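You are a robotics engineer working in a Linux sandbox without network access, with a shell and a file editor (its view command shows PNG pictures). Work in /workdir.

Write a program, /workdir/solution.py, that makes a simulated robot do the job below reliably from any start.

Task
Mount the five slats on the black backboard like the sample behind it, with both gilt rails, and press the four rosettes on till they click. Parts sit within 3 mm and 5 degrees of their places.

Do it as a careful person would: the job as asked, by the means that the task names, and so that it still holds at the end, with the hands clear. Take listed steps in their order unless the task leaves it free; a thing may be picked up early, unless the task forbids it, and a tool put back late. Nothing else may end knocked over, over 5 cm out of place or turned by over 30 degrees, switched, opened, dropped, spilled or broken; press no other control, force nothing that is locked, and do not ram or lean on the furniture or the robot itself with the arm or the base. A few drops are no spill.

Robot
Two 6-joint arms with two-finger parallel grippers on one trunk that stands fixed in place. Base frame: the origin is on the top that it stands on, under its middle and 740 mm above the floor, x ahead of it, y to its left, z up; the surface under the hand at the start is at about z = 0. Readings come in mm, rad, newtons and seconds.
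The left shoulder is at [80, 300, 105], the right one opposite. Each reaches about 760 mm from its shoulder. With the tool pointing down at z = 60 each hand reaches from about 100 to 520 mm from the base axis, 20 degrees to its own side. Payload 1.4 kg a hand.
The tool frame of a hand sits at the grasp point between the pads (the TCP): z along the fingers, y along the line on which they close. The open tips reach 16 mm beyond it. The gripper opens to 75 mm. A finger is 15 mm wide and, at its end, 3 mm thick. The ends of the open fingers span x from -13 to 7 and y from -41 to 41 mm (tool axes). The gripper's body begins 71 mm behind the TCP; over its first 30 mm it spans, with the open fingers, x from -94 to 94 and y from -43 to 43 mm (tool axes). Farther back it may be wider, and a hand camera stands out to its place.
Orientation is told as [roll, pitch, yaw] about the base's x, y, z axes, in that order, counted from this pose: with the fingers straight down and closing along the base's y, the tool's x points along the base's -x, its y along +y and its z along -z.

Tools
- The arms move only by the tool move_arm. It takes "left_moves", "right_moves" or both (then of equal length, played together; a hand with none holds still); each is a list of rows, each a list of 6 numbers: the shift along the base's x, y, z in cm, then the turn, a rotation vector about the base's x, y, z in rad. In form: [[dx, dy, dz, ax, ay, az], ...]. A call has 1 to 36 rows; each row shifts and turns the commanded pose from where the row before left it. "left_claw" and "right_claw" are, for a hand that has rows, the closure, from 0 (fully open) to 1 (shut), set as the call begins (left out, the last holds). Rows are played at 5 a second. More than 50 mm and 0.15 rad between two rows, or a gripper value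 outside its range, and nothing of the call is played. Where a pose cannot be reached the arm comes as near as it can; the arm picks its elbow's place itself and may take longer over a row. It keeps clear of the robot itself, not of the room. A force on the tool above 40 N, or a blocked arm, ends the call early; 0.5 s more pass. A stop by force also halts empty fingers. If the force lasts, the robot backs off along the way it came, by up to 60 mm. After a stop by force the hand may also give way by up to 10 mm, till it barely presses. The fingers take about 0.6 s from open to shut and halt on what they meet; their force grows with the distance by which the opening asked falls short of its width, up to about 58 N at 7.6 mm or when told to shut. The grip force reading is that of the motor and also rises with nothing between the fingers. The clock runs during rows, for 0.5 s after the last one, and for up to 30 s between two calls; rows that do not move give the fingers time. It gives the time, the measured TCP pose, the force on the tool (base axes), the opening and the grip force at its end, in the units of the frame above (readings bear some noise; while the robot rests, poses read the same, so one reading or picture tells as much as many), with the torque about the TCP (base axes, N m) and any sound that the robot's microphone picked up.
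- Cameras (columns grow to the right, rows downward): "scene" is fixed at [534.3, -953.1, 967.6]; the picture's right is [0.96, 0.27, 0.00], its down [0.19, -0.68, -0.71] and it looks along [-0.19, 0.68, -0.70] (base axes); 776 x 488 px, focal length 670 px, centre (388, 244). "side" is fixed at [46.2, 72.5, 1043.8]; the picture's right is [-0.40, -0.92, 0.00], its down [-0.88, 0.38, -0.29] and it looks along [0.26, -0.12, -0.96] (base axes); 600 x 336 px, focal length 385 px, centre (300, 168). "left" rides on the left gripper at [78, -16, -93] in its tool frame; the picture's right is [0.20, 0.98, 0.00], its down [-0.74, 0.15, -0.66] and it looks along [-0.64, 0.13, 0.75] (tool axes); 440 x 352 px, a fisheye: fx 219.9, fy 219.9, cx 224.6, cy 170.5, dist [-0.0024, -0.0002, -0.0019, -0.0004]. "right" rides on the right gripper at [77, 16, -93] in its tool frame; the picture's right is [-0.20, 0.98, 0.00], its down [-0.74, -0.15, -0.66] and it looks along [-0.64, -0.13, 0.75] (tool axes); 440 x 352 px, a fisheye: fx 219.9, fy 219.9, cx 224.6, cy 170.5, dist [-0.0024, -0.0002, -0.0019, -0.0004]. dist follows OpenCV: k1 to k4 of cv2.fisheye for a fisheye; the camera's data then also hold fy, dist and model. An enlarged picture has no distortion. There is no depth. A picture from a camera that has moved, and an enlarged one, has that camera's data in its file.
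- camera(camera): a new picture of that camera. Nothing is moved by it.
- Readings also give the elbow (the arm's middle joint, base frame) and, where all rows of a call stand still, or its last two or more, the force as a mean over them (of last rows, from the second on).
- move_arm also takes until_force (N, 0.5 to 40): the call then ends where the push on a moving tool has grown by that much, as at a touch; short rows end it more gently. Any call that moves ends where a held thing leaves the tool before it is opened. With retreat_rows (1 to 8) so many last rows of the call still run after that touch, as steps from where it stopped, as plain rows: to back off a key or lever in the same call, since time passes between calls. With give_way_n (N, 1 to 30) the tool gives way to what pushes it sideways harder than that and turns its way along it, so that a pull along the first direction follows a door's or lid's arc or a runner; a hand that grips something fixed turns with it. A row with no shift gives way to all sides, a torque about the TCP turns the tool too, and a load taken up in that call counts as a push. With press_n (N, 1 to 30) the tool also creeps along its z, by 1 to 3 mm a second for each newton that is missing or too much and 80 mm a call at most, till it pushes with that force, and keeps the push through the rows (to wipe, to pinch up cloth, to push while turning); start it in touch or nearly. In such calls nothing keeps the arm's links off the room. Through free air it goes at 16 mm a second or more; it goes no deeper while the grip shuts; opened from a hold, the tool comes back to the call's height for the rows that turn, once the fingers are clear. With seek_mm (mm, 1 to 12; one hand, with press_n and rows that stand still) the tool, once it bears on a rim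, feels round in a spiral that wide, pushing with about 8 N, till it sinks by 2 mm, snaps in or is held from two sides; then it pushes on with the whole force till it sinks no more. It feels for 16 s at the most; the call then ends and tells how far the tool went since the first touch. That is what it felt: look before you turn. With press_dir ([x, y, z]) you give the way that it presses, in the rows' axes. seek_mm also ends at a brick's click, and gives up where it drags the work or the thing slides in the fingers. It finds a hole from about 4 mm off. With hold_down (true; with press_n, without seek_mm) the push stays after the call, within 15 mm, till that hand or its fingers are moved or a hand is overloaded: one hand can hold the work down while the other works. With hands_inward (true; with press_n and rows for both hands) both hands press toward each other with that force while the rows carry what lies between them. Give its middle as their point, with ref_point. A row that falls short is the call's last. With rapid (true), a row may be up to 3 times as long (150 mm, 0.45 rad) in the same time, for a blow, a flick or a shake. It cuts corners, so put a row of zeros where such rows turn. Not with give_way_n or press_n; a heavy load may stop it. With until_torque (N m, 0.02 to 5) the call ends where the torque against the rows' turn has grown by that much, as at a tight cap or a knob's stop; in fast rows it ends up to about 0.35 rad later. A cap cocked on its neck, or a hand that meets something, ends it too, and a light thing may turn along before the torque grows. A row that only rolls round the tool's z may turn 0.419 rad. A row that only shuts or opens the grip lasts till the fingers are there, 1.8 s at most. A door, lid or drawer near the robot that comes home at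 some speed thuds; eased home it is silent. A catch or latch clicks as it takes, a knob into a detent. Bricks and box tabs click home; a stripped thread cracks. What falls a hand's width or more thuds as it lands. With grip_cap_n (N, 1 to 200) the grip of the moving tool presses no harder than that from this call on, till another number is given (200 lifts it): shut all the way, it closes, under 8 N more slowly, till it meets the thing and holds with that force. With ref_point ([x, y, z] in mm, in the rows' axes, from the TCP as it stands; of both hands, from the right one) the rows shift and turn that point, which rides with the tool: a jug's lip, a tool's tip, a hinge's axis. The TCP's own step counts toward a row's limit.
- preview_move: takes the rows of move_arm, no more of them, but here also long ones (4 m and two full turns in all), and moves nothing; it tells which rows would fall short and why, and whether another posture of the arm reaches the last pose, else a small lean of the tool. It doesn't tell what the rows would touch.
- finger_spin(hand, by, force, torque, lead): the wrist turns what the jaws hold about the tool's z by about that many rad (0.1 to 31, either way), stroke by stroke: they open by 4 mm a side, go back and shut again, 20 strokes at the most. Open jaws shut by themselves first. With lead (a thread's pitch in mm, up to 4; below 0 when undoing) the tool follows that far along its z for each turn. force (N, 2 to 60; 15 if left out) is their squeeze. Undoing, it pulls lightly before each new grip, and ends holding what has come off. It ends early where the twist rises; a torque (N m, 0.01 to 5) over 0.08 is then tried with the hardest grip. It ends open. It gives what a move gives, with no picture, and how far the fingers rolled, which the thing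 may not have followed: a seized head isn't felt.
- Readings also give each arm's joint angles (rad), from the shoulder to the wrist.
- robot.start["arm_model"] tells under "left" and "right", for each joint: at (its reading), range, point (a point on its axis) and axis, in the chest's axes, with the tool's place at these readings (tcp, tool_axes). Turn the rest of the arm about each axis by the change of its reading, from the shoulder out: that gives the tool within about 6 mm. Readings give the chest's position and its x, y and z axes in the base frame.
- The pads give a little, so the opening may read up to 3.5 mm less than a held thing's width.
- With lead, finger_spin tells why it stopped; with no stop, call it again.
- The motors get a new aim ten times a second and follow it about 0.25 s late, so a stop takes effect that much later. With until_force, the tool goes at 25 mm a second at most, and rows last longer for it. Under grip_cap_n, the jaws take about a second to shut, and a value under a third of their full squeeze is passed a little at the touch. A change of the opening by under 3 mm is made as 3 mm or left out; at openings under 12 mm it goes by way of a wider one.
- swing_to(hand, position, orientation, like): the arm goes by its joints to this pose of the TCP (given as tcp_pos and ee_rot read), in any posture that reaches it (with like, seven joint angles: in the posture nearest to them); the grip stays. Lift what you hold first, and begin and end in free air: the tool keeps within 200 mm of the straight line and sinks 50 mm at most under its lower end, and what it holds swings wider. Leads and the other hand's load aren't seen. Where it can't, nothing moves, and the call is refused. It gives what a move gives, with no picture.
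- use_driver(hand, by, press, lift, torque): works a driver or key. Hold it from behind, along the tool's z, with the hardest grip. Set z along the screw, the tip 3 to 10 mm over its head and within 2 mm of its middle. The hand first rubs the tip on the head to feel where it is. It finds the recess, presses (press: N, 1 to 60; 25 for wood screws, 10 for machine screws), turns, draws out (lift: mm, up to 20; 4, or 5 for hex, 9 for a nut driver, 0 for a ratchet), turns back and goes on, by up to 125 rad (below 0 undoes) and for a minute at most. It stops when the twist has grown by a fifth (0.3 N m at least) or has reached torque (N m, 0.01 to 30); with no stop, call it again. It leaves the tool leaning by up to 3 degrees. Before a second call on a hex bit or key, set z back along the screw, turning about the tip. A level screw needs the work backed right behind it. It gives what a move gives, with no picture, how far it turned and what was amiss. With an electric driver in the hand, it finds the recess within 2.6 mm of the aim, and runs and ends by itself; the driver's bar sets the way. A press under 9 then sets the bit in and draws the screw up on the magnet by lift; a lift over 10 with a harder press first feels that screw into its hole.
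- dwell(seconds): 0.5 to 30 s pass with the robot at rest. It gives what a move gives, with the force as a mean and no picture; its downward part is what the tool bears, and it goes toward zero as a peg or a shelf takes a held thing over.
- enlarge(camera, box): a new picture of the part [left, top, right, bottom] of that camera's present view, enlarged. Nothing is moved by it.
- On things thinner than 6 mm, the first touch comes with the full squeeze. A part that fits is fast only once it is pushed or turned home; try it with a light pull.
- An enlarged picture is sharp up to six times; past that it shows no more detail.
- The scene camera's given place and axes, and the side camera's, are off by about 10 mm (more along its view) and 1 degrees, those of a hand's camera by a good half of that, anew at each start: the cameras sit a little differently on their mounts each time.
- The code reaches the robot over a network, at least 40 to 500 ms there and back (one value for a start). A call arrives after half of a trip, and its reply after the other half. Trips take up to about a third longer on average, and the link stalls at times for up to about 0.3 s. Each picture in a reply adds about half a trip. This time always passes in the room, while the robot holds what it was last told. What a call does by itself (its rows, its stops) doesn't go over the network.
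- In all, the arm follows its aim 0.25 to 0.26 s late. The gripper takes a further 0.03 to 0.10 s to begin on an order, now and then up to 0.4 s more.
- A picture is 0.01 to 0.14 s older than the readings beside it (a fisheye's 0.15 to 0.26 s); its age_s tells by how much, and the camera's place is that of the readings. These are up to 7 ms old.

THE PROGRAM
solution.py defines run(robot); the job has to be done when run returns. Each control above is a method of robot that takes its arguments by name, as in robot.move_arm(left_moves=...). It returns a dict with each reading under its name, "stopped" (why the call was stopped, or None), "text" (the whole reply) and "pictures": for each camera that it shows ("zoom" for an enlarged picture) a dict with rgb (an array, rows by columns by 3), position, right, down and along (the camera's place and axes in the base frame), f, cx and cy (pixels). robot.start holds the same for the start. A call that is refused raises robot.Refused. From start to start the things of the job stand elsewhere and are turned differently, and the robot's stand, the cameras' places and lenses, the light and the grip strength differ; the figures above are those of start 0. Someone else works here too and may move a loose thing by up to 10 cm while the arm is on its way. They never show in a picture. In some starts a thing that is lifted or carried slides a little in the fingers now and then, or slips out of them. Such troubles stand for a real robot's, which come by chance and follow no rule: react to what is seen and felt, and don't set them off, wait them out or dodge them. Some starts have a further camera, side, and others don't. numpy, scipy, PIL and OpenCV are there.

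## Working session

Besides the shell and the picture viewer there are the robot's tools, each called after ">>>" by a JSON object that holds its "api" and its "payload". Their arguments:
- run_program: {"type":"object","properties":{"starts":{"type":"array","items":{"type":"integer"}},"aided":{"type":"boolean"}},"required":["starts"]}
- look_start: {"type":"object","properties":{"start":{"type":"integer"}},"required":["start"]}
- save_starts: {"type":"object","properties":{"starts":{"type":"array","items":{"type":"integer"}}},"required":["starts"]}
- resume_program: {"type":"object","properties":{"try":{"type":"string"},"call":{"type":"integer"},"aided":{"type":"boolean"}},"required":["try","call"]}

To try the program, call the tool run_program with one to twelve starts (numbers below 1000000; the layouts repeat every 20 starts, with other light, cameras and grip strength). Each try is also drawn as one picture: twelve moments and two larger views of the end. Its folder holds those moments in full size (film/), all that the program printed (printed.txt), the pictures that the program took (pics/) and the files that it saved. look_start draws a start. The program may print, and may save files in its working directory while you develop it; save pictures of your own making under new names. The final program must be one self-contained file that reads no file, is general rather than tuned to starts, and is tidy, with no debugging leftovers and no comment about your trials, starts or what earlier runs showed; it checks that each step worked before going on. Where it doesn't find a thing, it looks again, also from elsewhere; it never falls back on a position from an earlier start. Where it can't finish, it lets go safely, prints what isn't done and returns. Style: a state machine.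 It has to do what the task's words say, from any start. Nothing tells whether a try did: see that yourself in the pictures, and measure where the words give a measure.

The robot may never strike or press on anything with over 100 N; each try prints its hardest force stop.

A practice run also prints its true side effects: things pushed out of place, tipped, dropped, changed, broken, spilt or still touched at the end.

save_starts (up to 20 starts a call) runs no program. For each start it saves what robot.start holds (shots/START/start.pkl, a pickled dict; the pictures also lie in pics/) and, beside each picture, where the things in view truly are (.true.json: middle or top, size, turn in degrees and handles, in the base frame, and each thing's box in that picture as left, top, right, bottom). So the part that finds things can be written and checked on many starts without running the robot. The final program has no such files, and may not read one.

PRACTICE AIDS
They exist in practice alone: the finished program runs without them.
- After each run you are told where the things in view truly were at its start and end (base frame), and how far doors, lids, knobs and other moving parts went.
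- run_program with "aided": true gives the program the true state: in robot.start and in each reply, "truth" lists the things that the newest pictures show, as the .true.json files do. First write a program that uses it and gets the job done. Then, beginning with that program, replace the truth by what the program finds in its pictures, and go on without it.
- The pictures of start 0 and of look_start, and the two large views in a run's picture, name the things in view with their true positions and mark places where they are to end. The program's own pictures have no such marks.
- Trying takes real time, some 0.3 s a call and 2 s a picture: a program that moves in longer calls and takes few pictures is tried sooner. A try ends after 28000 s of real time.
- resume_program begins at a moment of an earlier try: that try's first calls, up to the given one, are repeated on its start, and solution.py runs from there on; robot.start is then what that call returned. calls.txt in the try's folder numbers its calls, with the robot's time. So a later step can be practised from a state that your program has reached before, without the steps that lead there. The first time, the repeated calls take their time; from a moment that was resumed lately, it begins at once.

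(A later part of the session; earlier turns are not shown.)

```bash
cd /workdir; cat src/c_models.py src/d_arm.py
```

```text
# ----------------------------------------------------------------------------
# Colours and shapes of the parts, the backboard, the sample and the hand
# ----------------------------------------------------------------------------

WARM = np.array([1.0, 0.0, -0.9])
RUDDY = np.array([1.0, -1.35, 0.0])
BRIGHT = np.array([0.4, 0.4, 0.2])

# Hue and its tolerance in degrees, and the saturation from which on a colour counts.
PAINTS = {"red": (5, 10, 0.48), "orange": (22, 6, 0.55), "gold": (36, 9, 0.47),
          "green": (120, 35, 0.25), "blue": (216, 20, 0.3), "purple": (288, 40, 0.19)}

BOARD_FACE = 20.0
THICKNESS = 12.0
HOLE_RADIUS = 3.65


def paint_share(colours, paint):
    """How well each of a two-dimensional array of colours matches a paint, from 0 to 1."""
    hue, saturation, value = np.moveaxis(cv2.cvtColor(colours.astype(np.float32), cv2.COLOR_RGB2HSV), -1, 0)
    middle, tolerance, least = PAINTS[paint]
    off = ((hue - middle + 180) % 360 - 180) / tolerance
    return np.exp(-off ** 4) * np.clip((saturation - least) / 0.08 + 0.5, 0, 1) * np.clip(value / 12 - 1, 0, 1)


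@dataclass
class Patch:
    """A rounded rectangle of paint along a part's middle line."""

    paint: str
    start: float
    end: float
    width: float
    rounding: float = 0.0
    weight: float = 1.0

    def distance(self, points):
        corner = np.array([self.end - self.start, self.width]) / 2 - self.rounding
        beyond = np.abs(points[..., :2] - [(self.start + self.end) / 2, 0]) - corner
        return norm(np.maximum(beyond, 0), axis=-1) + np.minimum(beyond.max(axis=-1), 0) - self.rounding


@dataclass
class Grasp:
    """The tool's pose in a part's frame, and how awkward it is."""

    pose: np.ndarray
    cost: float

    @staticmethod
    def at(place, yaw, lean, roll=0.0, cost=0.0):
        """A grasp with the middle of the pads' ends on the place; the angles are in degrees."""
        frame = tool_pose(place, *np.radians([yaw, lean, roll])) @ pose(-Gripper.pad)
        return Grasp(frame, cost + abs(lean) / 10 + abs(roll) / 4)


class Gripper:
    """The hand's shape in the tool frame."""

    full_opening = 75.0
    pad = np.array([-1.0, 0.0, 11.0])
    # A finger's sections: z, far x, near x and thickness.
    sections = [(16.0, -5.3, 4.5, 2.7), (10.0, -13.0, 4.5, 3.8), (-11.0, -31.5, 4.5, 7.6),
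                (-30.0, -48.0, 4.5, 15.6), (-45.0, -73.0, 4.5, 22.0), (-60.0, -90.0, 8.0, 23.0)]
    body = Solid(grid([-94, 10], [-43, 43], [-101, -60]))
    wrist = Solid(ring(38, -101) - [44.5, 0, 0], ring(38, -200) - [44.5, 0, 0])

    @classmethod
    def fingers(cls, opening, first=0, last=6):
        return [Solid(*(grid([far, near], side * (opening / 2 + np.array([0, thick])), [z])
                        for z, far, near, thick in cls.sections[first:last])) for side in (1, -1)]

    @classmethod
    def outline(cls, opening):
        outlines = []
        for side in (1, -1):
            outer = [[near, side * (opening / 2 + thick), z] for z, _, near, thick in cls.sections[:5]]
            inner = [[far, side * (opening / 2 + max(-z, 0) / 16), z] for z, far, _, _ in cls.sections[:4]]
            corners = np.array((inner[::-1] + outer)[::-side])
            outlines += [line_outline(a, b, int(norm(b - a) / 2.5), -BRIGHT) for a, b in zip(corners, corners[1:])]
        return Outline.joined(outlines)


class Slat:
    """Frame: underneath, midway between the holes, x toward the gilt head."""

    width = 40.0
    height = THICKNESS
    foot = -72.5
    hem = 52.5
    holes = grid([-47.5, 47.5], [0], [0])
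    pressed = False
    plunge = 9.0
    details = []
    turns = (0.0,)
    phases = (0.0,)
    yaws = np.radians(np.arange(0, 360, 6))
    # Lanes between the pins, and crosswise in front of the board, where a slat changes ends.
    stops = ([flat_pose(0, y, BOARD_FACE) for y in (27, -27, 81, -81)]
             + [flat_pose(-135, y, 0, yaw) for y in (50, 0, -50) for yaw in (np.pi / 2, -np.pi / 2)])
    lengths = {"red": 186.0, "blue": 197.0, "purple": 206.0, "green": 197.0, "orange": 186.0}
    channels = {"red": RUDDY, "blue": (-1.0, 0.0, 1.0), "purple": (1.0, -2.0, 1.0),
                "green": (-1.0, 1.5, -0.5), "orange": RUDDY}
    grasps = [Grasp.at([x, 0, 7.5], yaw, lean, cost=abs(x - 5) / 10)
              for x, yaw, lean in grid([5, -15, 25], [0, 180], [0, 10, 20])]

    def __init__(self, colour):
        self.name = f"{colour} slat"
        head, half, robe = self.foot + self.lengths[colour], self.width / 2, np.array(self.channels[colour])
        neck = head - half
        self.patches = [Patch(colour, self.foot, self.hem, self.width, weight=0.7),
                        Patch("gold", self.hem, head, self.width, rounding=10.0, weight=0.3)]
        self.robe = Outline.joined([
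            line_outline([self.foot + 2, -half, 0], [self.hem - 2, -half, 0], 26, robe, 0.5),
            line_outline([self.hem - 2, half, 0], [self.foot + 2, half, 0], 26, robe, 0.5),
            line_outline([self.foot, half - 2, 0], [self.foot, 2 - half, 0], 10, robe, 0.7),
            line_outline([self.hem, 6, 0], [self.hem, half - 2, 0], 5, [0, -1, 0]),
            line_outline([self.hem, 2 - half, 0], [self.hem, -6, 0], 5, [0, -1, 0]),
            arc_outline(self.holes[0], HOLE_RADIUS, 2 * np.pi, 0, 14, robe),
            arc_outline(self.holes[1], HOLE_RADIUS, 1.8 * np.pi, 0.2 * np.pi, 12, robe)])
        self.head = Outline.joined([
            line_outline([self.hem + 3, -half, 0], [neck, -half, 0], 5, WARM, 0.3),
            line_outline([neck, half, 0], [self.hem + 3, half, 0], 5, WARM, 0.3),
            arc_outline([neck, 0, 0], half, -np.pi / 2, np.pi / 2, 14, WARM, 0.5)])
        plan = np.vstack([ring(half, 0) + [neck, 0, 0], grid([self.foot], [-half, half], [0])])
        self.solid = Solid(plan, plan + self.height * UP)

    def outline(self, eye):
        side_shows = (np.cross(self.head.tangents, UP) * (eye - self.head.points)).sum(axis=1) > 0
        return Outline.joined([self.robe, self.head.only(~side_shows)]).moved(pose(self.height * UP))


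class Rail:
    """Frame: underneath, midway between the holes, x along the rail."""

    name = "gilt rail"
    length = 320.0
    width = 16.0
    height = THICKNESS
    holes = grid([-148, 148], [0], [0])
    pressed = False
    plunge = 21.0
    details = [ring(14, THICKNESS) + hole for hole in holes]
    turns = (0.0, np.pi)
    phases = (0.0,)
    stops = [flat_pose(-135, y, 0, np.pi / 2) for y in (50, 0, -50)]
    yaws = np.radians(np.arange(0, 180, 3))
    patches = [Patch("gold", -length / 2, length / 2, width)]
    solid = Solid(grid([-length / 2, length / 2], [-width / 2, width / 2], [0, height]))
    grasps = [Grasp.at([-end * x, 0, 8.0], 90 - 90 * end, lean, cost=abs(x - 60) / 15)
              for x, end, lean in grid([60, 30, 90, 0], [1, -1], [0, 10, 20])]

    def outline(self, eye):
        top = self.height * UP
        corners = np.array([[-1, -1, 0], [1, -1, 0], [1, 1, 0], [-1, 1, 0]]) * [self.length / 2, self.width / 2, 0]
        outlines = [arc_outline(hole + top, HOLE_RADIUS, 2 * np.pi, 0, 14, WARM) for hole in self.holes]
        for start, end in zip(corners, np.roll(corners, -1, axis=0)):
            count = 40 if norm(end - start) > self.width else 6
            level = 0.0 if np.cross(end - start, UP) @ (eye - start) > 0 else top
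            outlines.append(line_outline(start + level, end + level, count, WARM, 0.5))
        return Outline.joined(outlines)


class Rosette:
    """Frame: underneath its middle, x toward one of its twelve ribs."""

    name = "rosette"
    width = 23.0
    height = 15.0
    pressed = True
    plunge = 9.0
    details = [np.vstack([ring(13, 0), ring(13, 10)])]
    holes = np.zeros((1, 3))
    turns = tuple(np.radians(np.arange(0, 360, 15)))
    phases = tuple(np.radians([0, 10, -10]))
    yaws = (0.0,)
    stops = [flat_pose(x, y, 0) for x, y in ((100, 240), (100, -240), (20, 240), (20, -240), (-135, 0))]
    patches = [Patch("red", -11.5, 11.5, 23.0, rounding=11.5, weight=1.0)]
    profile = np.array([(12.0, 0.0), (12.0, 7.6), (10.4, 9.7), (7.5, 12.0), (4.8, 12.3), (4.0, 14.6), (1.0, 14.9)])
    solid = Solid(ring(12.0, 0.0, 12), ring(12.0, 8.0, 12), ring(4.5, height, 12))
    grasps = [Grasp.at([0, 0, 7.5], yaw, lean, roll)
              for yaw, lean, roll in grid(np.arange(0, 360, 15), [0, 10, 20, 30, -10, -20], [0])]

    def __init__(self):
        level = np.arange(0, len(self.profile) - 0.9, 0.125)
        radius, height = (np.interp(level, range(len(self.profile)), column) for column in self.profile.T)
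        spokes = ring(1.0, 0.0, 240)
        ribbed = spokes * (0.89 + 0.11 * np.abs(np.arange(240) % 20 / 10 - 1))[:, None]
        self.surface = (radius[:, None, None] * ribbed + height[:, None, None] * UP).reshape(-1, 3)

    def outline(self, eye, count=120):
        """The silhouette: the outermost surface point in each direction round the line of sight."""
        sight = unit(UP * self.height / 2 - eye)
        across = unit(np.cross(sight, UP) + 1e-9)
        along = np.cross(across, sight)
        offsets = self.surface - eye
        flat = (offsets @ across + 1j * (offsets @ along)) / (offsets @ sight)
        sector = np.round(np.angle(flat) / (2 * np.pi) * count).astype(int) % count
        order = np.lexsort((np.abs(flat), sector))
        rim = order[np.r_[np.diff(sector[order]) > 0, True]]
        way = np.roll(flat[rim], -1) - np.roll(flat[rim], 1)
        return Outline.of(self.surface[rim], unit(np.outer(way.real, across) + np.outer(way.imag, along)), RUDDY, 0.5)


class Backboard:
    """The backboard with its pins and posts, in the world frame."""

    face = BOARD_FACE
    pin_height = 9.0
    post_height = 33.0
    rows = (-47.5, 47.5)
    columns = (108.0, 54.0, 0.0, -54.0, -108.0)
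    pins = grid(rows, columns, [face])
    posts = grid(rows, [148.0, -148.0], [face])
    slab = Solid(grid([-102, 152], [-177, 177], [0, face]))
    pin = Solid(ring(3.0, 0.0, 4), ring(3.0, pin_height, 4))
    post = Solid(ring(3.0, 0.0, 4), ring(3.0, post_height, 4))
    collar = Solid(ring(9.0, 0.0), ring(9.0, THICKNESS))
    studs = np.vstack([pins + UP * pin_height / 2, posts + UP * (THICKNESS + post_height) / 2])

    @classmethod
    def solids(cls):
        return ([(cls.slab, np.eye(4))] + [(cls.pin, pose(foot)) for foot in cls.pins]
                + [(solid, pose(foot)) for foot in cls.posts for solid in (cls.post, cls.collar)])

    @classmethod
    def outline(cls, eye):
        pin = [(2.9, 0.0), (2.9, cls.pin_height - 2.5), (1.8, cls.pin_height)]
        post = [(2.9, THICKNESS), (2.9, cls.post_height - 2.5), (1.8, cls.post_height)]
        return Outline.joined([turned_outline(foot, pin, eye, 14, WARM) for foot in cls.pins]
                              + [turned_outline(foot, post, eye, 10, WARM, 0.6) for foot in cls.posts])

    @classmethod
    def slat_seats(cls):
        return [flat_pose(0, y, cls.face) for y in cls.columns]

    @classmethod
    def rail_seats(cls):
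        return [flat_pose(x, 0, cls.face + THICKNESS, np.pi / 2) for x in cls.rows]

    @classmethod
    def rosette_seats(cls):
        return [pose(foot + 2 * THICKNESS * UP) for foot in cls.posts]


class Sample:
    """The finished piece on its stand. Frame: on the table under the middle of the stand's front."""

    # The sample's own backboard frame, and roughly where the stand is looked for.
    board = pose([75.0, 0.0, 114.0], rotation([0, -np.radians(65), 0])) @ pose(-Backboard.face * UP)
    behind_board = pose([238.0, 0.0, 0.0])
    stand = Solid(grid([0, 168], [-180, 180], [0, 30]))
    panel = Solid(apply(board, grid([-84, 146], [-165, 165], [Backboard.face])), grid([40, 168], [-165, 165], [30]),
                  grid([168], [-165, 165], [235]))
    wall = Solid(grid([177, 200], [-600, 600], [0, 400]))


# ----------------------------------------------------------------------------
# The arms
# ----------------------------------------------------------------------------

class Linkage:
    """An arm's joints as the robot describes them, in the robot's base frame."""

    # Rough masses of the links (kg), and the last joint that carries each.
    masses = ((1.4, 1), (1.0, 2), (0.8, 3), (0.9, 5))

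    def __init__(self, start, hand):
        model = start["arm_model"][hand]
        chest = pose(start["chest position"], np.array(start["chest axes"]).T)
        self.moving = [index for index, (low, high) in enumerate(model["range"]) if high > low]
        self.rest = np.array(model["at"])[self.moving]
        self.limits = np.array(model["range"])[self.moving].T
        self.points = apply(chest, model["point"])[self.moving]
        self.axes = unit(np.array(model["axis"])[self.moving] @ chest[:3, :3].T)
        self.rest_tool = chest @ pose(model["tcp"], Rotation.from_matrix(np.array(model["tool_axes"]).T).as_matrix())

    def chain(self, angles):
        """The tool's pose, and each joint's point and axis."""
        frame, points, axes = np.eye(4), [], []
        for point, axis, turn in zip(self.points, self.axes, angles - self.rest):
            points.append(apply(frame, point))
            axes.append(frame[:3, :3] @ axis)
            turned = rotation(axis * turn)
            frame = frame @ pose(point - turned @ point, turned)
        return frame @ self.rest_tool, np.array(points), np.array(axes)

    def tool(self, angles):
        return self.chain(angles)[0]

    def load(self, angles):
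        """The torque of the arm's own weight on each joint, in N m."""
        tool, points, axes = self.chain(angles)
        middles = [points[1:3].mean(axis=0), points[2:4].mean(axis=0), points[4], 0.6 * points[5] + 0.4 * tool[:3, 3]]
        torques, sideways = np.zeros(len(angles)), np.c_[axes[:, 1], -axes[:, 0]]
        for middle, (mass, last) in zip(middles, self.masses):
            torques[:last + 1] += 9.8e-3 * mass * ((middle - points)[:, :2] * sideways).sum(axis=1)[:last + 1]
        return torques

    def heading(self, place):
        """The direction from the shoulder to a place."""
        return np.arctan2(*(place - self.points[0])[1::-1])

    def solve(self, goal, margin):
        """Joint angles for a tool pose that keep a margin to their limits, and by how much they miss it."""
        angles = self.rest.copy()
        angles[0] += self.axes[0, 2] * (self.heading(goal[:3, 3]) - self.heading(self.rest_tool[:3, 3]))
        for _ in range(25):
            tool, points, axes = self.chain(angles)
            miss = np.r_[goal[:3, 3] - tool[:3, 3], 200 * rotation_vector(goal[:3, :3] @ tool[:3, :3].T)]
            jacobian = np.c_[np.cross(axes, tool[:3, 3] - points), 200 * axes].T
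            step = np.linalg.solve(jacobian.T @ jacobian + 50 * np.eye(len(angles)), jacobian.T @ miss)
            step *= min(1.0, 0.6 / (np.abs(step).max() + 1e-9))
            previous, angles = angles, np.clip(angles + step, self.limits[0] + margin, self.limits[1] - margin)
            if np.abs(angles - previous).max() < 1e-4:
                break
        return angles, norm(miss)


class Arm:
    """One arm with its gripper and camera, steered in the world frame."""

    # Doubt in the joints' zeros, their give under load, the base's pose and the hand's mounting.
    doubts = np.array([[0.04] * 6, [0.01] * 6, [30, 30, 3, 0.006, 0.006, 0.05], [1.5, 1.5, 1.5, 0.008, 0.008, 0.008]])
    # A fading shake frees the joints from their friction and centres their play.
    shake = np.array([3.5, -2.8, 2.2, -1.7, 1.3, -0.9, 0.5, 0.0])

    def __init__(self, robot, hand):
        self.robot, self.hand = robot, hand
        self.side = 1 if hand == "left" else -1
        self.linkage = Linkage(robot.start, hand)
        self.reading = robot.start
        self.base = np.eye(4)
        self.errors = np.zeros(self.doubts.shape)
        self.sightings = []
        self.pictures = [Picture(robot.start["pictures"][hand])]
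        roll, pitch, yaw = self.read("ee_rot")
        self.told_eye = inv(tool_pose(self.read("tcp_pos"), yaw, -pitch, roll)) @ self.pictures[0].told_pose
        self.eye = self.told_eye
        self.lens = Solid(apply(self.eye, np.vstack([ring(18, 8), ring(12, -35)])), grid([0], [-15, 15], [-95, -120]))
        self.held = None
        self.grip = None

    def read(self, name):
        return np.array(self.reading[f"{self.hand}_{name}"])

    @property
    def angles(self):
        return self.read("joint angles")[self.linkage.moving]

    @property
    def opening(self):
        return float(self.read("width"))

    @property
    def tool(self):
        return self.tool_at(self.angles, self.errors)

    def tool_at(self, angles, errors):
        zeros, give, base, mounting = errors
        bent = angles + zeros + give * self.linkage.load(angles)
        return nudged(nudged(self.base, base) @ self.linkage.tool(bent), mounting)

    def solve(self, goal, margin=0.03):
        """The joint readings at which the tool truly stands at the goal, and by how much they miss it."""
        zeros, give, base, mounting = self.errors
        bent, miss = self.linkage.solve(inv(nudged(self.base, base)) @ goal @ inv(nudged(np.eye(4), mounting)), margin)
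        angles = bent - zeros
        for _ in range(2):
            angles = bent - zeros - give * self.linkage.load(angles)
        return angles, miss

    def heading(self, frame):
        """The world direction from the shoulder to a pose."""
        return np.arctan2(*(frame[:3, 3] - apply(self.base, self.linkage.points[0]))[1::-1])

    def find_fingers(self):
        """Measures how the camera sits on the hand, from the open fingers in the pictures so far."""
        picture = self.pictures[0].with_colours(np.mean([each.smooth for each in self.pictures], axis=0))
        outline, told = Gripper.outline(Gripper.full_opening), inv(self.told_eye)
        shifts = grid(*[np.arange(-15, 15.1, 1.5)] * 3)
        pixels = picture.project(apply(told, outline.points + shifts[:, None]))
        across = 1.5 * edge_normals(picture, outline.moved(told))
        contrast = np.tanh((picture.colours(pixels + across) - picture.colours(pixels - across)) @ BRIGHT / 8)
        guess = told @ pose(shifts[contrast.mean(axis=1).argmax()])
        fit = fit_outline([picture], lambda _: outline, guess, [6, 6, 6, 0.008, 0.008, 0.008], (2, 1.5, 1, 0.7), told)
        self.eye = inv(fit.pose)

    def calibrate(self):
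        """Fits the arm's errors to the camera poses measured on the backboard."""
        def misses(scaled):
            errors = scaled.reshape(self.doubts.shape) * self.doubts
            twists = [twist_between(self.tool_at(angles, errors) @ self.eye, camera) / [0.5, 0.5, 0.5, 0.003, 0.003, 0.003]
                      for angles, camera in self.sightings]
            return np.concatenate(twists + [scaled])

        solution = least_squares(misses, (self.errors / self.doubts).ravel(), loss="soft_l1", f_scale=2.0, max_nfev=8)
        self.errors = solution.x.reshape(self.doubts.shape) * self.doubts

    def between(self, start, end, stride):
        """Poses on the straight way from start to end that turn the wrist the way it can."""
        first, last = (np.r_[frame[:3, 3], tool_angles(frame)] for frame in (start, end))
        for values, frame in ((first, start), (last, end)):
            values[3] = self.heading(frame) + wrapped(values[3] - self.heading(frame))
        count = int(max(norm((last - first)[:3]) / stride, norm((last - first)[3:]) / 0.1)) + 1
        return [tool_pose(values[:3], *values[3:]) for values in np.linspace(first, last, count + 1)[1:]]

    def play(self, rows, opening=None, **options):
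        """Plays rows of base-frame steps (mm, rad); gives whether they ran to their end."""
        if opening is not None:
            options[f"{self.hand}_claw"] = float(np.clip(1 - opening / Gripper.full_opening, 0, 1))
        rows = np.array(rows, float) * [0.1, 0.1, 0.1, 1, 1, 1]
        for first in range(0, len(rows), 36):
            self.reading = self.robot.move_arm(**{f"{self.hand}_moves": rows[first:first + 36].tolist()}, **options)
            if self.reading["stopped"]:
                return False
        return True

    def rows_to(self, goals, stride):
        here, told, rows = self.tool, self.linkage.tool(self.angles), []
        for goal in goals:
            for step in self.between(here, goal, stride):
                previous, told = told, self.linkage.tool(self.solve(step)[0])
                row = np.r_[told[:3, 3] - previous[:3, 3], rotation_vector(told @ inv(previous))]
                count = int(max(norm(row[:3]) / 45, norm(row[3:]) / 0.14)) + 1
                rows += [row / count] * count
            here = goal
        return rows

    def shaking(self, scale=1.0, vertical=0.8):
        way = scale * np.array([1.0, self.side, vertical, 0.002, 0.002, 0.005 * self.side])
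        return [row for step in np.diff(self.shake, prepend=0.0) for row in (step * way, np.zeros(6))]

    def move(self, *goals, stride=30.0, settle=False, opening=None, **options):
        """Moves the tool through the goals; gives whether it got there unhindered."""
        rows = self.rows_to(goals, stride) + (self.shaking() if settle else []) + [np.zeros(6)] * 2
        return self.play(rows, opening, **options)

    def set_opening(self, opening):
        self.play([np.zeros(6)] * 3, opening)

    def photograph(self):
        return Picture(self.robot.camera(camera=self.hand)["pictures"][self.hand])

    def enlarge(self, box):
        return Picture(self.robot.enlarge(camera=self.hand, box=[int(edge) for edge in box])["pictures"]["zoom"])
```

```bash
cd /workdir; cat src/e_seeing.py src/f_planning.py
```

```text
# ----------------------------------------------------------------------------
# What is known of the scene, and looking at it
# ----------------------------------------------------------------------------

@dataclass(eq=False)
class Part:
    """A part of the job: the seats it may take, where it was last seen, and the seat it is on."""

    shape: object
    seats: list
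    pose: np.ndarray = None
    seat: np.ndarray = None


class Scene:
    def __init__(self):
        self.parts = []
        self.sample = Sample.behind_board
        self.sample_parts = ([(Rail(), seat) for seat in Backboard.rail_seats()]
                             + [(Rosette(), seat) for seat in Backboard.rosette_seats()])

    def sample_solids(self):
        return ([(solid, self.sample) for solid in (Sample.stand, Sample.panel, Sample.wall)]
                + [(shape.solid, self.sample @ Sample.board @ seat) for shape, seat in self.sample_parts])

    def part_solids(self, without=()):
        return [(part.shape.solid, part.pose) for part in self.parts if part.pose is not None and part not in without]

    def mounted(self):
        return [part for part in self.parts if part.seat is not None]

    def free_seats(self, part):
        taken = [other.seat for other in self.mounted() if other is not part]
        return [seat for seat in part.seats if not any(np.allclose(seat, other) for other in taken)]


class View:
    """What a hand's camera sees from where its arm stands."""

    def __init__(self, arm, scene):
        self.arm, self.scene = arm, scene
        self.pictures = [arm.photograph()]
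        self.tool = arm.tool
        opening = max(arm.opening, arm.held.shape.width - 1 if arm.held else 0)
        self.hand = Gripper.fingers(opening) + [Gripper.body]

    @property
    def camera(self):
        return self.tool @ self.arm.eye

    def aim(self, goal):
        """The goal as the arm has to be told it, given where this view puts the tool."""
        return self.arm.tool @ inv(self.tool) @ goal

    def zoom(self, points, border=10):
        """Adds an enlarged picture of the given world points."""
        picture = self.pictures[0]
        pixels = picture.project(apply(inv(self.camera), points))
        low, high = pixels.min(axis=0) - border, pixels.max(axis=0) + border
        side = np.clip((high - low).max(), 76, 230)
        corner = np.clip((low + high - side) / 2, 0, picture.size - side)
        self.pictures.append(self.arm.enlarge(np.r_[corner, corner + side]))

    def unhidden(self, points, camera, solids, with_held=True):
        """Which world points neither the hand nor the given solids hide from the camera."""
        tool = camera @ inv(self.arm.eye)
        blockers = [(solid, tool, 1.5) for solid in self.hand]
        blockers += [(solid, raised(frame, -1.5), 1.0) for solid, frame in solids]
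        if self.arm.held and with_held:
            blockers.append((self.arm.held.shape.solid, tool @ self.arm.grip, 2.0))
        shown = np.ones(len(points), bool)
        for solid, frame, margin in blockers:
            back = inv(frame)
            shown &= ~solid.hides(apply(back, camera[:3, 3]), apply(back, points), margin)
        return shown

    def shown(self, points, camera, part=None):
        solids = self.scene.part_solids(without=(part, self.arm.held)) + [(Sample.stand, self.scene.sample)]
        return self.unhidden(points, camera, solids, part is not self.arm.held)

    def edges(self, shape, frame, camera, part=None):
        """The visible outline, in the world, of a shape that stands at the frame."""
        outline = shape.outline(apply(inv(frame), camera[:3, 3])).moved(frame)
        return outline.only(self.shown(outline.points, camera, part))

    def fit(self, edges_from, guess, spread, slack):
        """Fits a body's world pose; edges_from(camera) gives its outline when it stands at the guess."""
        fit = fit_outline(self.pictures, lambda seen: edges_from(guess @ inv(seen)).moved(inv(guess)),
                          inv(self.camera) @ guess, spread, slack)
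        return Fit(self.camera @ fit.pose, fit.support, fit.count)

    def paint_match(self, part, frame):
        """How well the colours where the part would stand are its own, from 0 to 1."""
        picture, patch = self.pictures[0], part.shape.patches[0]
        spots = grid(np.linspace(patch.start, patch.end, 24), np.linspace(-0.5, 0.5, 9) * patch.width, [10.0])
        points = apply(frame, spots[patch.distance(spots) < -3])
        pixels = picture.project(apply(inv(self.camera), points))
        pixels = pixels[picture.shows(pixels) & self.shown(points, self.camera, part)]
        return paint_share(picture.colours(pixels[None]), patch.paint).mean() if len(pixels) > 8 else 0.0

    def measure(self, part, guess, spread, reach):
        """The part's world pose, looked for within reach of the guess, or None if it isn't there."""
        slack = [step for step in (14.0, 10.0, 7.0, 4.5, 3.0, 2.0, 1.2, 0.7) if step <= reach]
        starts = [guess @ flat_pose(0, 0, 0, turn) for turn in part.shape.phases]
        fits = [self.fit(lambda camera: self.edges(part.shape, start, camera, part), start, spread, slack)
                for start in starts]
        best = max(fits, key=lambda fit: fit.support)
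        borne_out = best.support > 0.45 and best.count > 25 and self.paint_match(part, best.pose) > 0.3
        return best.pose if borne_out else None

    def register(self, doubt=3.0, slack=(4.0, 2.5, 1.5, 0.8)):
        """Corrects the tool's pose by the backboard and what is mounted on it; gives the fit."""
        def landmarks(camera):
            return Outline.joined([self.edges(Backboard, np.eye(4), camera)]
                                  + [self.edges(part.shape, part.pose, camera, part)
                                     for part in self.scene.mounted() if part is not self.arm.held])

        fit = self.fit(landmarks, np.eye(4), doubt * np.array([1, 1, 1, 0.003, 0.003, 0.003]), slack)
        if fit.support > 0.5 and fit.count > 40:
            self.tool = inv(fit.pose) @ self.tool
            return True
        return False

    def stud_spots(self):
        """The pixels of small warm spots on a grey ground."""
        colours = self.pictures[0].smooth
        spots = cv2.morphologyEx((colours @ WARM).astype(np.float32), cv2.MORPH_TOPHAT, np.ones((17, 17))) > 13
        warmth = (colours[..., 0] - colours[..., 2]) / (colours[..., 0] + colours[..., 2] + 10)
        grey = cv2.blur((np.abs(warmth) < 0.11).astype(np.float32), (21, 21))
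        _, _, stats, middles = cv2.connectedComponentsWithStats(spots.astype(np.uint8))
        area = stats[:, cv2.CC_STAT_AREA]
        return middles[(area > 5) & (area < 500) & (grey[tuple(middles.astype(int).T[::-1])] > 0.4)]

    def find_backboard(self, reach):
        """Corrects the tool's pose by the pattern of pins, which is looked for within reach."""
        picture, camera, spots = self.pictures[0], self.camera, self.stud_spots()
        rays = picture.rays(spots) @ camera[:3, :3].T
        spots, rays = spots[rays[:, 2] < -0.3], rays[rays[:, 2] < -0.3]
        places = camera[:3, 3] + rays * (Backboard.studs[0, 2] - camera[2, 3]) / rays[:, 2:]

        def gaps(board):
            return picture.project(apply(inv(camera) @ board, Backboard.studs))[:, None] - spots

        def agreement(board, tolerance=3.5):
            return np.exp(-(norm(gaps(board), axis=2).min(axis=1) / tolerance) ** 2).sum()

        def refined(board):
            twist = np.zeros(6)
            for gate in (14, 9, 5):
                apart = norm(gaps(nudged(board, twist)), axis=2)
                near = np.flatnonzero(apart.min(axis=1) < gate)
                pairs = near, apart[near].argmin(axis=1)
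                twist = least_squares(lambda x: np.r_[gaps(nudged(board, x))[pairs].ravel(), x / [15, 15, 10, .06, .06, .1]],
                                      twist, loss="soft_l1", max_nfev=10).x
            return nudged(board, twist)

        guesses = [pose(place) @ flat_pose(0, 0, 0, yaw) @ pose(-pin) for place in places
                   for pin in Backboard.studs[:len(Backboard.pins)] for yaw in (-0.08, 0.0, 0.08)]
        guesses = sorted((board for board in guesses if norm(board[:3, 3]) < reach), key=lambda board: -agreement(board, 10))
        if not guesses:
            return False
        board = max(map(refined, guesses[:12]), key=agreement)
        neighbours = [refined(board @ pose([0, step, 0])) for step in (54, -54) if reach > 54]
        board, *others = sorted([board] + neighbours, key=agreement, reverse=True)
        if agreement(board) < (max(agreement(others[0]) + 1.2, 7.5) if others else 4.5):
            return False
        self.tool = inv(board) @ self.tool
        return self.register(doubt=10.0)

    def read_sample(self):
        """Finds the sample and gives its slats' colours from left to right, or None."""
        picture, colours = self.pictures[0], list(Slat.lengths)
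        robes = np.array([apply(Sample.board @ seat, grid([-25, -15, 15, 25], [-13, 0, 13], [THICKNESS]))
                          for seat in Backboard.slat_seats()])

        def reading(stand):
            seen = picture.colours(picture.project(apply(inv(self.camera) @ stand, robes)))
            shares = np.array([paint_share(seen, colour).mean(axis=1) for colour in colours]).T
            columns, order = linear_sum_assignment(-shares)
            return shares[columns, order], [colours[index] for index in order]

        stands = [pose(shift) @ Sample.behind_board for shift in grid(range(-60, 61, 10), range(-90, 91, 6), [0])]
        stand = max(stands, key=lambda each: reading(each)[0].sum() - norm(each - Sample.behind_board) / 200)
        shares, order = reading(stand)
        if shares.min() < 0.25:
            return None
        slats = [(Slat(colour), seat) for colour, seat in zip(order, Backboard.slat_seats())]

        def outline(camera):
            pieces = [(shape, stand @ Sample.board @ seat) for shape, seat in slats + self.scene.sample_parts]
            outlines = []
            for shape, frame in pieces[:7]:
                edges = shape.outline(apply(inv(frame), camera[:3, 3])).moved(frame)
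                others = [(other.solid, place) for other, place in pieces if other is not shape]
                outlines.append(edges.only(self.unhidden(edges.points, camera, others)))
            return Outline.joined(outlines)

        fit = self.fit(outline, stand, [20, 20, 2, 0.005, 0.005, 0.05], (12.0, 8.0, 5.0, 3.0, 2.0))
        self.scene.sample = flat_pose(*fit.pose[:2, 3], 0, yaw_of(fit.pose))
        return order


class TableMap:
    """The table seen from above, pieced together from the sharpest views of each spot."""

    step = 3.0

    def __init__(self):
        xs, ys = np.arange(-270, 430, self.step), np.arange(-570, 571, self.step)
        self.points = grid(xs, ys, [THICKNESS]).reshape(len(xs), len(ys), 3)
        on_board = Backboard.slab.distance(self.points.reshape(-1, 3)).reshape(len(xs), len(ys)) < 0
        self.points[on_board, 2] += Backboard.face
        self.colours = np.zeros(self.points.shape, np.float32)
        self.sharpness = np.zeros(on_board.shape)

    def add(self, view):
        picture, camera = view.pictures[0], view.camera
        seen = apply(inv(camera), self.points)
        pixels = picture.project(seen)
        sharpness = camera[2, 3] / norm(seen, axis=2) ** 3
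        better = picture.shows(pixels) & (sharpness > np.maximum(self.sharpness, 2e-6))
        sample = [(solid, raised(frame, 3.0)) for solid, frame in view.scene.sample_solids()]
        better[better] = view.unhidden(self.points[better], camera, sample)
        self.colours[better] = picture.colours(pixels)[better]
        self.sharpness[better] = sharpness[better]

    def find(self, shape, solids):
        """The pose at which the map looks most like the shape, outside the given solids, or None."""
        free = np.ones(self.sharpness.size, bool)
        for solid, frame in solids:
            free &= solid.distance(apply(inv(frame), self.points.reshape(-1, 3)) * [1, 1, 0] + 4 * UP) > 3
        shares = [paint_share(self.colours, patch.paint) * free.reshape(self.sharpness.shape) for patch in shape.patches]
        reach = int((np.abs(shape.solid.corners).max() + 14) / self.step)
        offsets = grid(*[np.arange(-reach, reach + 1) * self.step] * 2, [0]).reshape(2 * reach + 1, -1, 3)
        best, found = 0.45, None
        for yaw in shape.yaws:
            score = 0.0
            for patch, share in zip(shape.patches, shares):
                distance = patch.distance(offsets @ rotation(yaw * UP))
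                inside, around = distance < -1.5, (distance > 4) & (distance < 12)
                stencil = patch.weight * (inside / inside.sum() - 1.3 * around / around.sum())
                score = score + cv2.filter2D(share, -1, stencil.astype(np.float32), borderType=cv2.BORDER_CONSTANT)
            spot = np.unravel_index(score.argmax(), score.shape)
            if score[spot] > best:
                best, found = score[spot], flat_pose(*self.points[spot] - THICKNESS * UP, yaw)
        return found


# ----------------------------------------------------------------------------
# Planning: which arm takes a part how, and where it puts it
# ----------------------------------------------------------------------------

LIFT_HEIGHT = 48.0
TRAVEL_HEIGHT = 88.0
CLEAR_OF_SAMPLE = 105.0
FINGER_ROOM = 5.5


@dataclass
class Transfer:
    """One arm's carrying a part to a target, which lies on a seat or is a stop on the way."""

    arm: Arm
    grasp: Grasp
    target: np.ndarray
    seat: np.ndarray
    cost: float


def way_out(tool, scene):
    """The poses that lead from a working pose up into free air, away from the sample."""
    (x, y, z), (yaw, lean, _) = tool[:3, 3], tool_angles(tool)
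    free = [min(x, scene.sample[0, 3] - CLEAR_OF_SAMPLE), y, max(z, TRAVEL_HEIGHT)]
    return [raised(tool, max(LIFT_HEIGHT - z, 0.0)), tool_pose(free, yaw, max(lean, 0.0))]


class Planner:
    """Plans the next transfer of one part in the scene as it stands."""

    def __init__(self, arms, scene, part):
        self.arms, self.scene, self.part = arms, scene, part
        self.solids = Backboard.solids() + scene.sample_solids() + scene.part_solids(without=(part,))
        self.backs = [inv(frame) for _, frame in self.solids]
        self.skins = [apply(frame, solid.skin()) for solid, frame in self.solids]
        self.tops = np.array([skin[:, 2].max() for skin in self.skins])
        opening = part.shape.width + 2 * FINGER_ROOM
        self.tips = Gripper.fingers(opening, 0, 3)
        self.hand = Gripper.fingers(opening, 2) + [Gripper.body, Gripper.wrist]
        self.known_costs = {}

    def clearance(self, bodies, frame, floor):
        """How near the bodies at the frame come to the things that stand higher than the floor."""
        corners = apply(frame, np.vstack([body.corners for body in bodies]))
        low, high, back = corners.min(axis=0) - 15, corners.max(axis=0) + 15, inv(frame)
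        nearest = 15.0
        for index in np.flatnonzero(self.tops > max(floor, low[2])):
            nearest = min(nearest, self.solids[index][0].distance(apply(self.backs[index], corners)).min())
            skin = self.skins[index]
            close = apply(back, skin[((skin > low) & (skin < high)).all(axis=1)])
            nearest = min([nearest] + [body.distance(close).min() for body in bodies if len(close)])
        return nearest

    def working_cost(self, arm, tool, floor):
        """How awkward it is for the arm to work at a tool pose; infinite if it can't."""
        key = (arm.hand, tool.round(2).tobytes())
        if key not in self.known_costs:
            self.known_costs[key] = np.inf
            angles, miss = arm.solve(tool, margin=0.1)
            if miss < 1.0 and all(arm.solve(step)[1] < 4.0 for step in way_out(tool, self.scene)):
                slack = np.minimum(angles - arm.linkage.limits[0], arm.linkage.limits[1] - angles)
                lifted, free = way_out(tool, self.scene)
                room = min(min(self.clearance(self.tips, step, floor + 4), self.clearance(self.hand + [arm.lens], step, 0) - 2)
                           for step in [tool, lifted] + arm.between(lifted, free, 40.0))
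                if room > -2.0:
                    self.known_costs[key] = 25 * np.maximum(0.4 - slack, 0).sum() + max(8.0 - room, 0) ** 2 / 6
        return self.known_costs[key]

    def best_transfer(self, source, targets, on_seat):
        """The least awkward transfer from a pose to one of the targets, or None."""
        shape, best, limit = self.part.shape, None, np.inf
        for grasp, arm in itertools.product(sorted(shape.grasps, key=lambda each: each.cost), self.arms):
            if grasp.cost >= limit or (on_seat and grasp.cost > 2.0 and shape.pressed):
                break
            taking = grasp.cost + self.working_cost(arm, source @ grasp.pose, source[2, 3])
            for target, turn in itertools.product(targets, shape.turns) if taking < limit else ():
                turned = target @ flat_pose(0, 0, 0, turn)
                tool = turned @ grasp.pose
                facing = abs(wrapped(tool_angles(tool)[0] - arm.heading(tool))) / 10
                cost = taking + facing + self.working_cost(arm, tool, target[2, 3])
                if cost < limit:
                    best, limit = Transfer(arm, grasp, turned, target if on_seat else None, cost), cost
        return best

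    def stops(self):
        """Free places where the part can be laid down to be taken anew, by either arm."""
        body = [self.part.shape.solid]
        return [stop for stop in self.part.shape.stops if self.clearance(body, stop, stop[2, 3] + 4) > 3.0]

    def next_transfer(self):
        """The first transfer of the cheapest route to a seat, or None if there is no route."""
        seats, start = self.scene.free_seats(self.part), self.part.pose
        routes, best, limit = [(0.0, None, start)], None, np.inf
        for _ in range(3):
            for cost, first, place in routes:
                last = self.best_transfer(place, seats, on_seat=True)
                if last and cost + last.cost < limit:
                    best, limit = first or last, cost + last.cost
            onward = []
            for stop in self.stops():
                legs = [(cost + 6.0 + leg.cost, first or leg, stop) for cost, first, place in routes
                        if cost + 6.0 < limit and place is not stop and (leg := self.best_transfer(place, [stop], False))]
                onward += [min(legs, key=lambda route: route[0])] if legs else []
            routes = onward
        return best
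```

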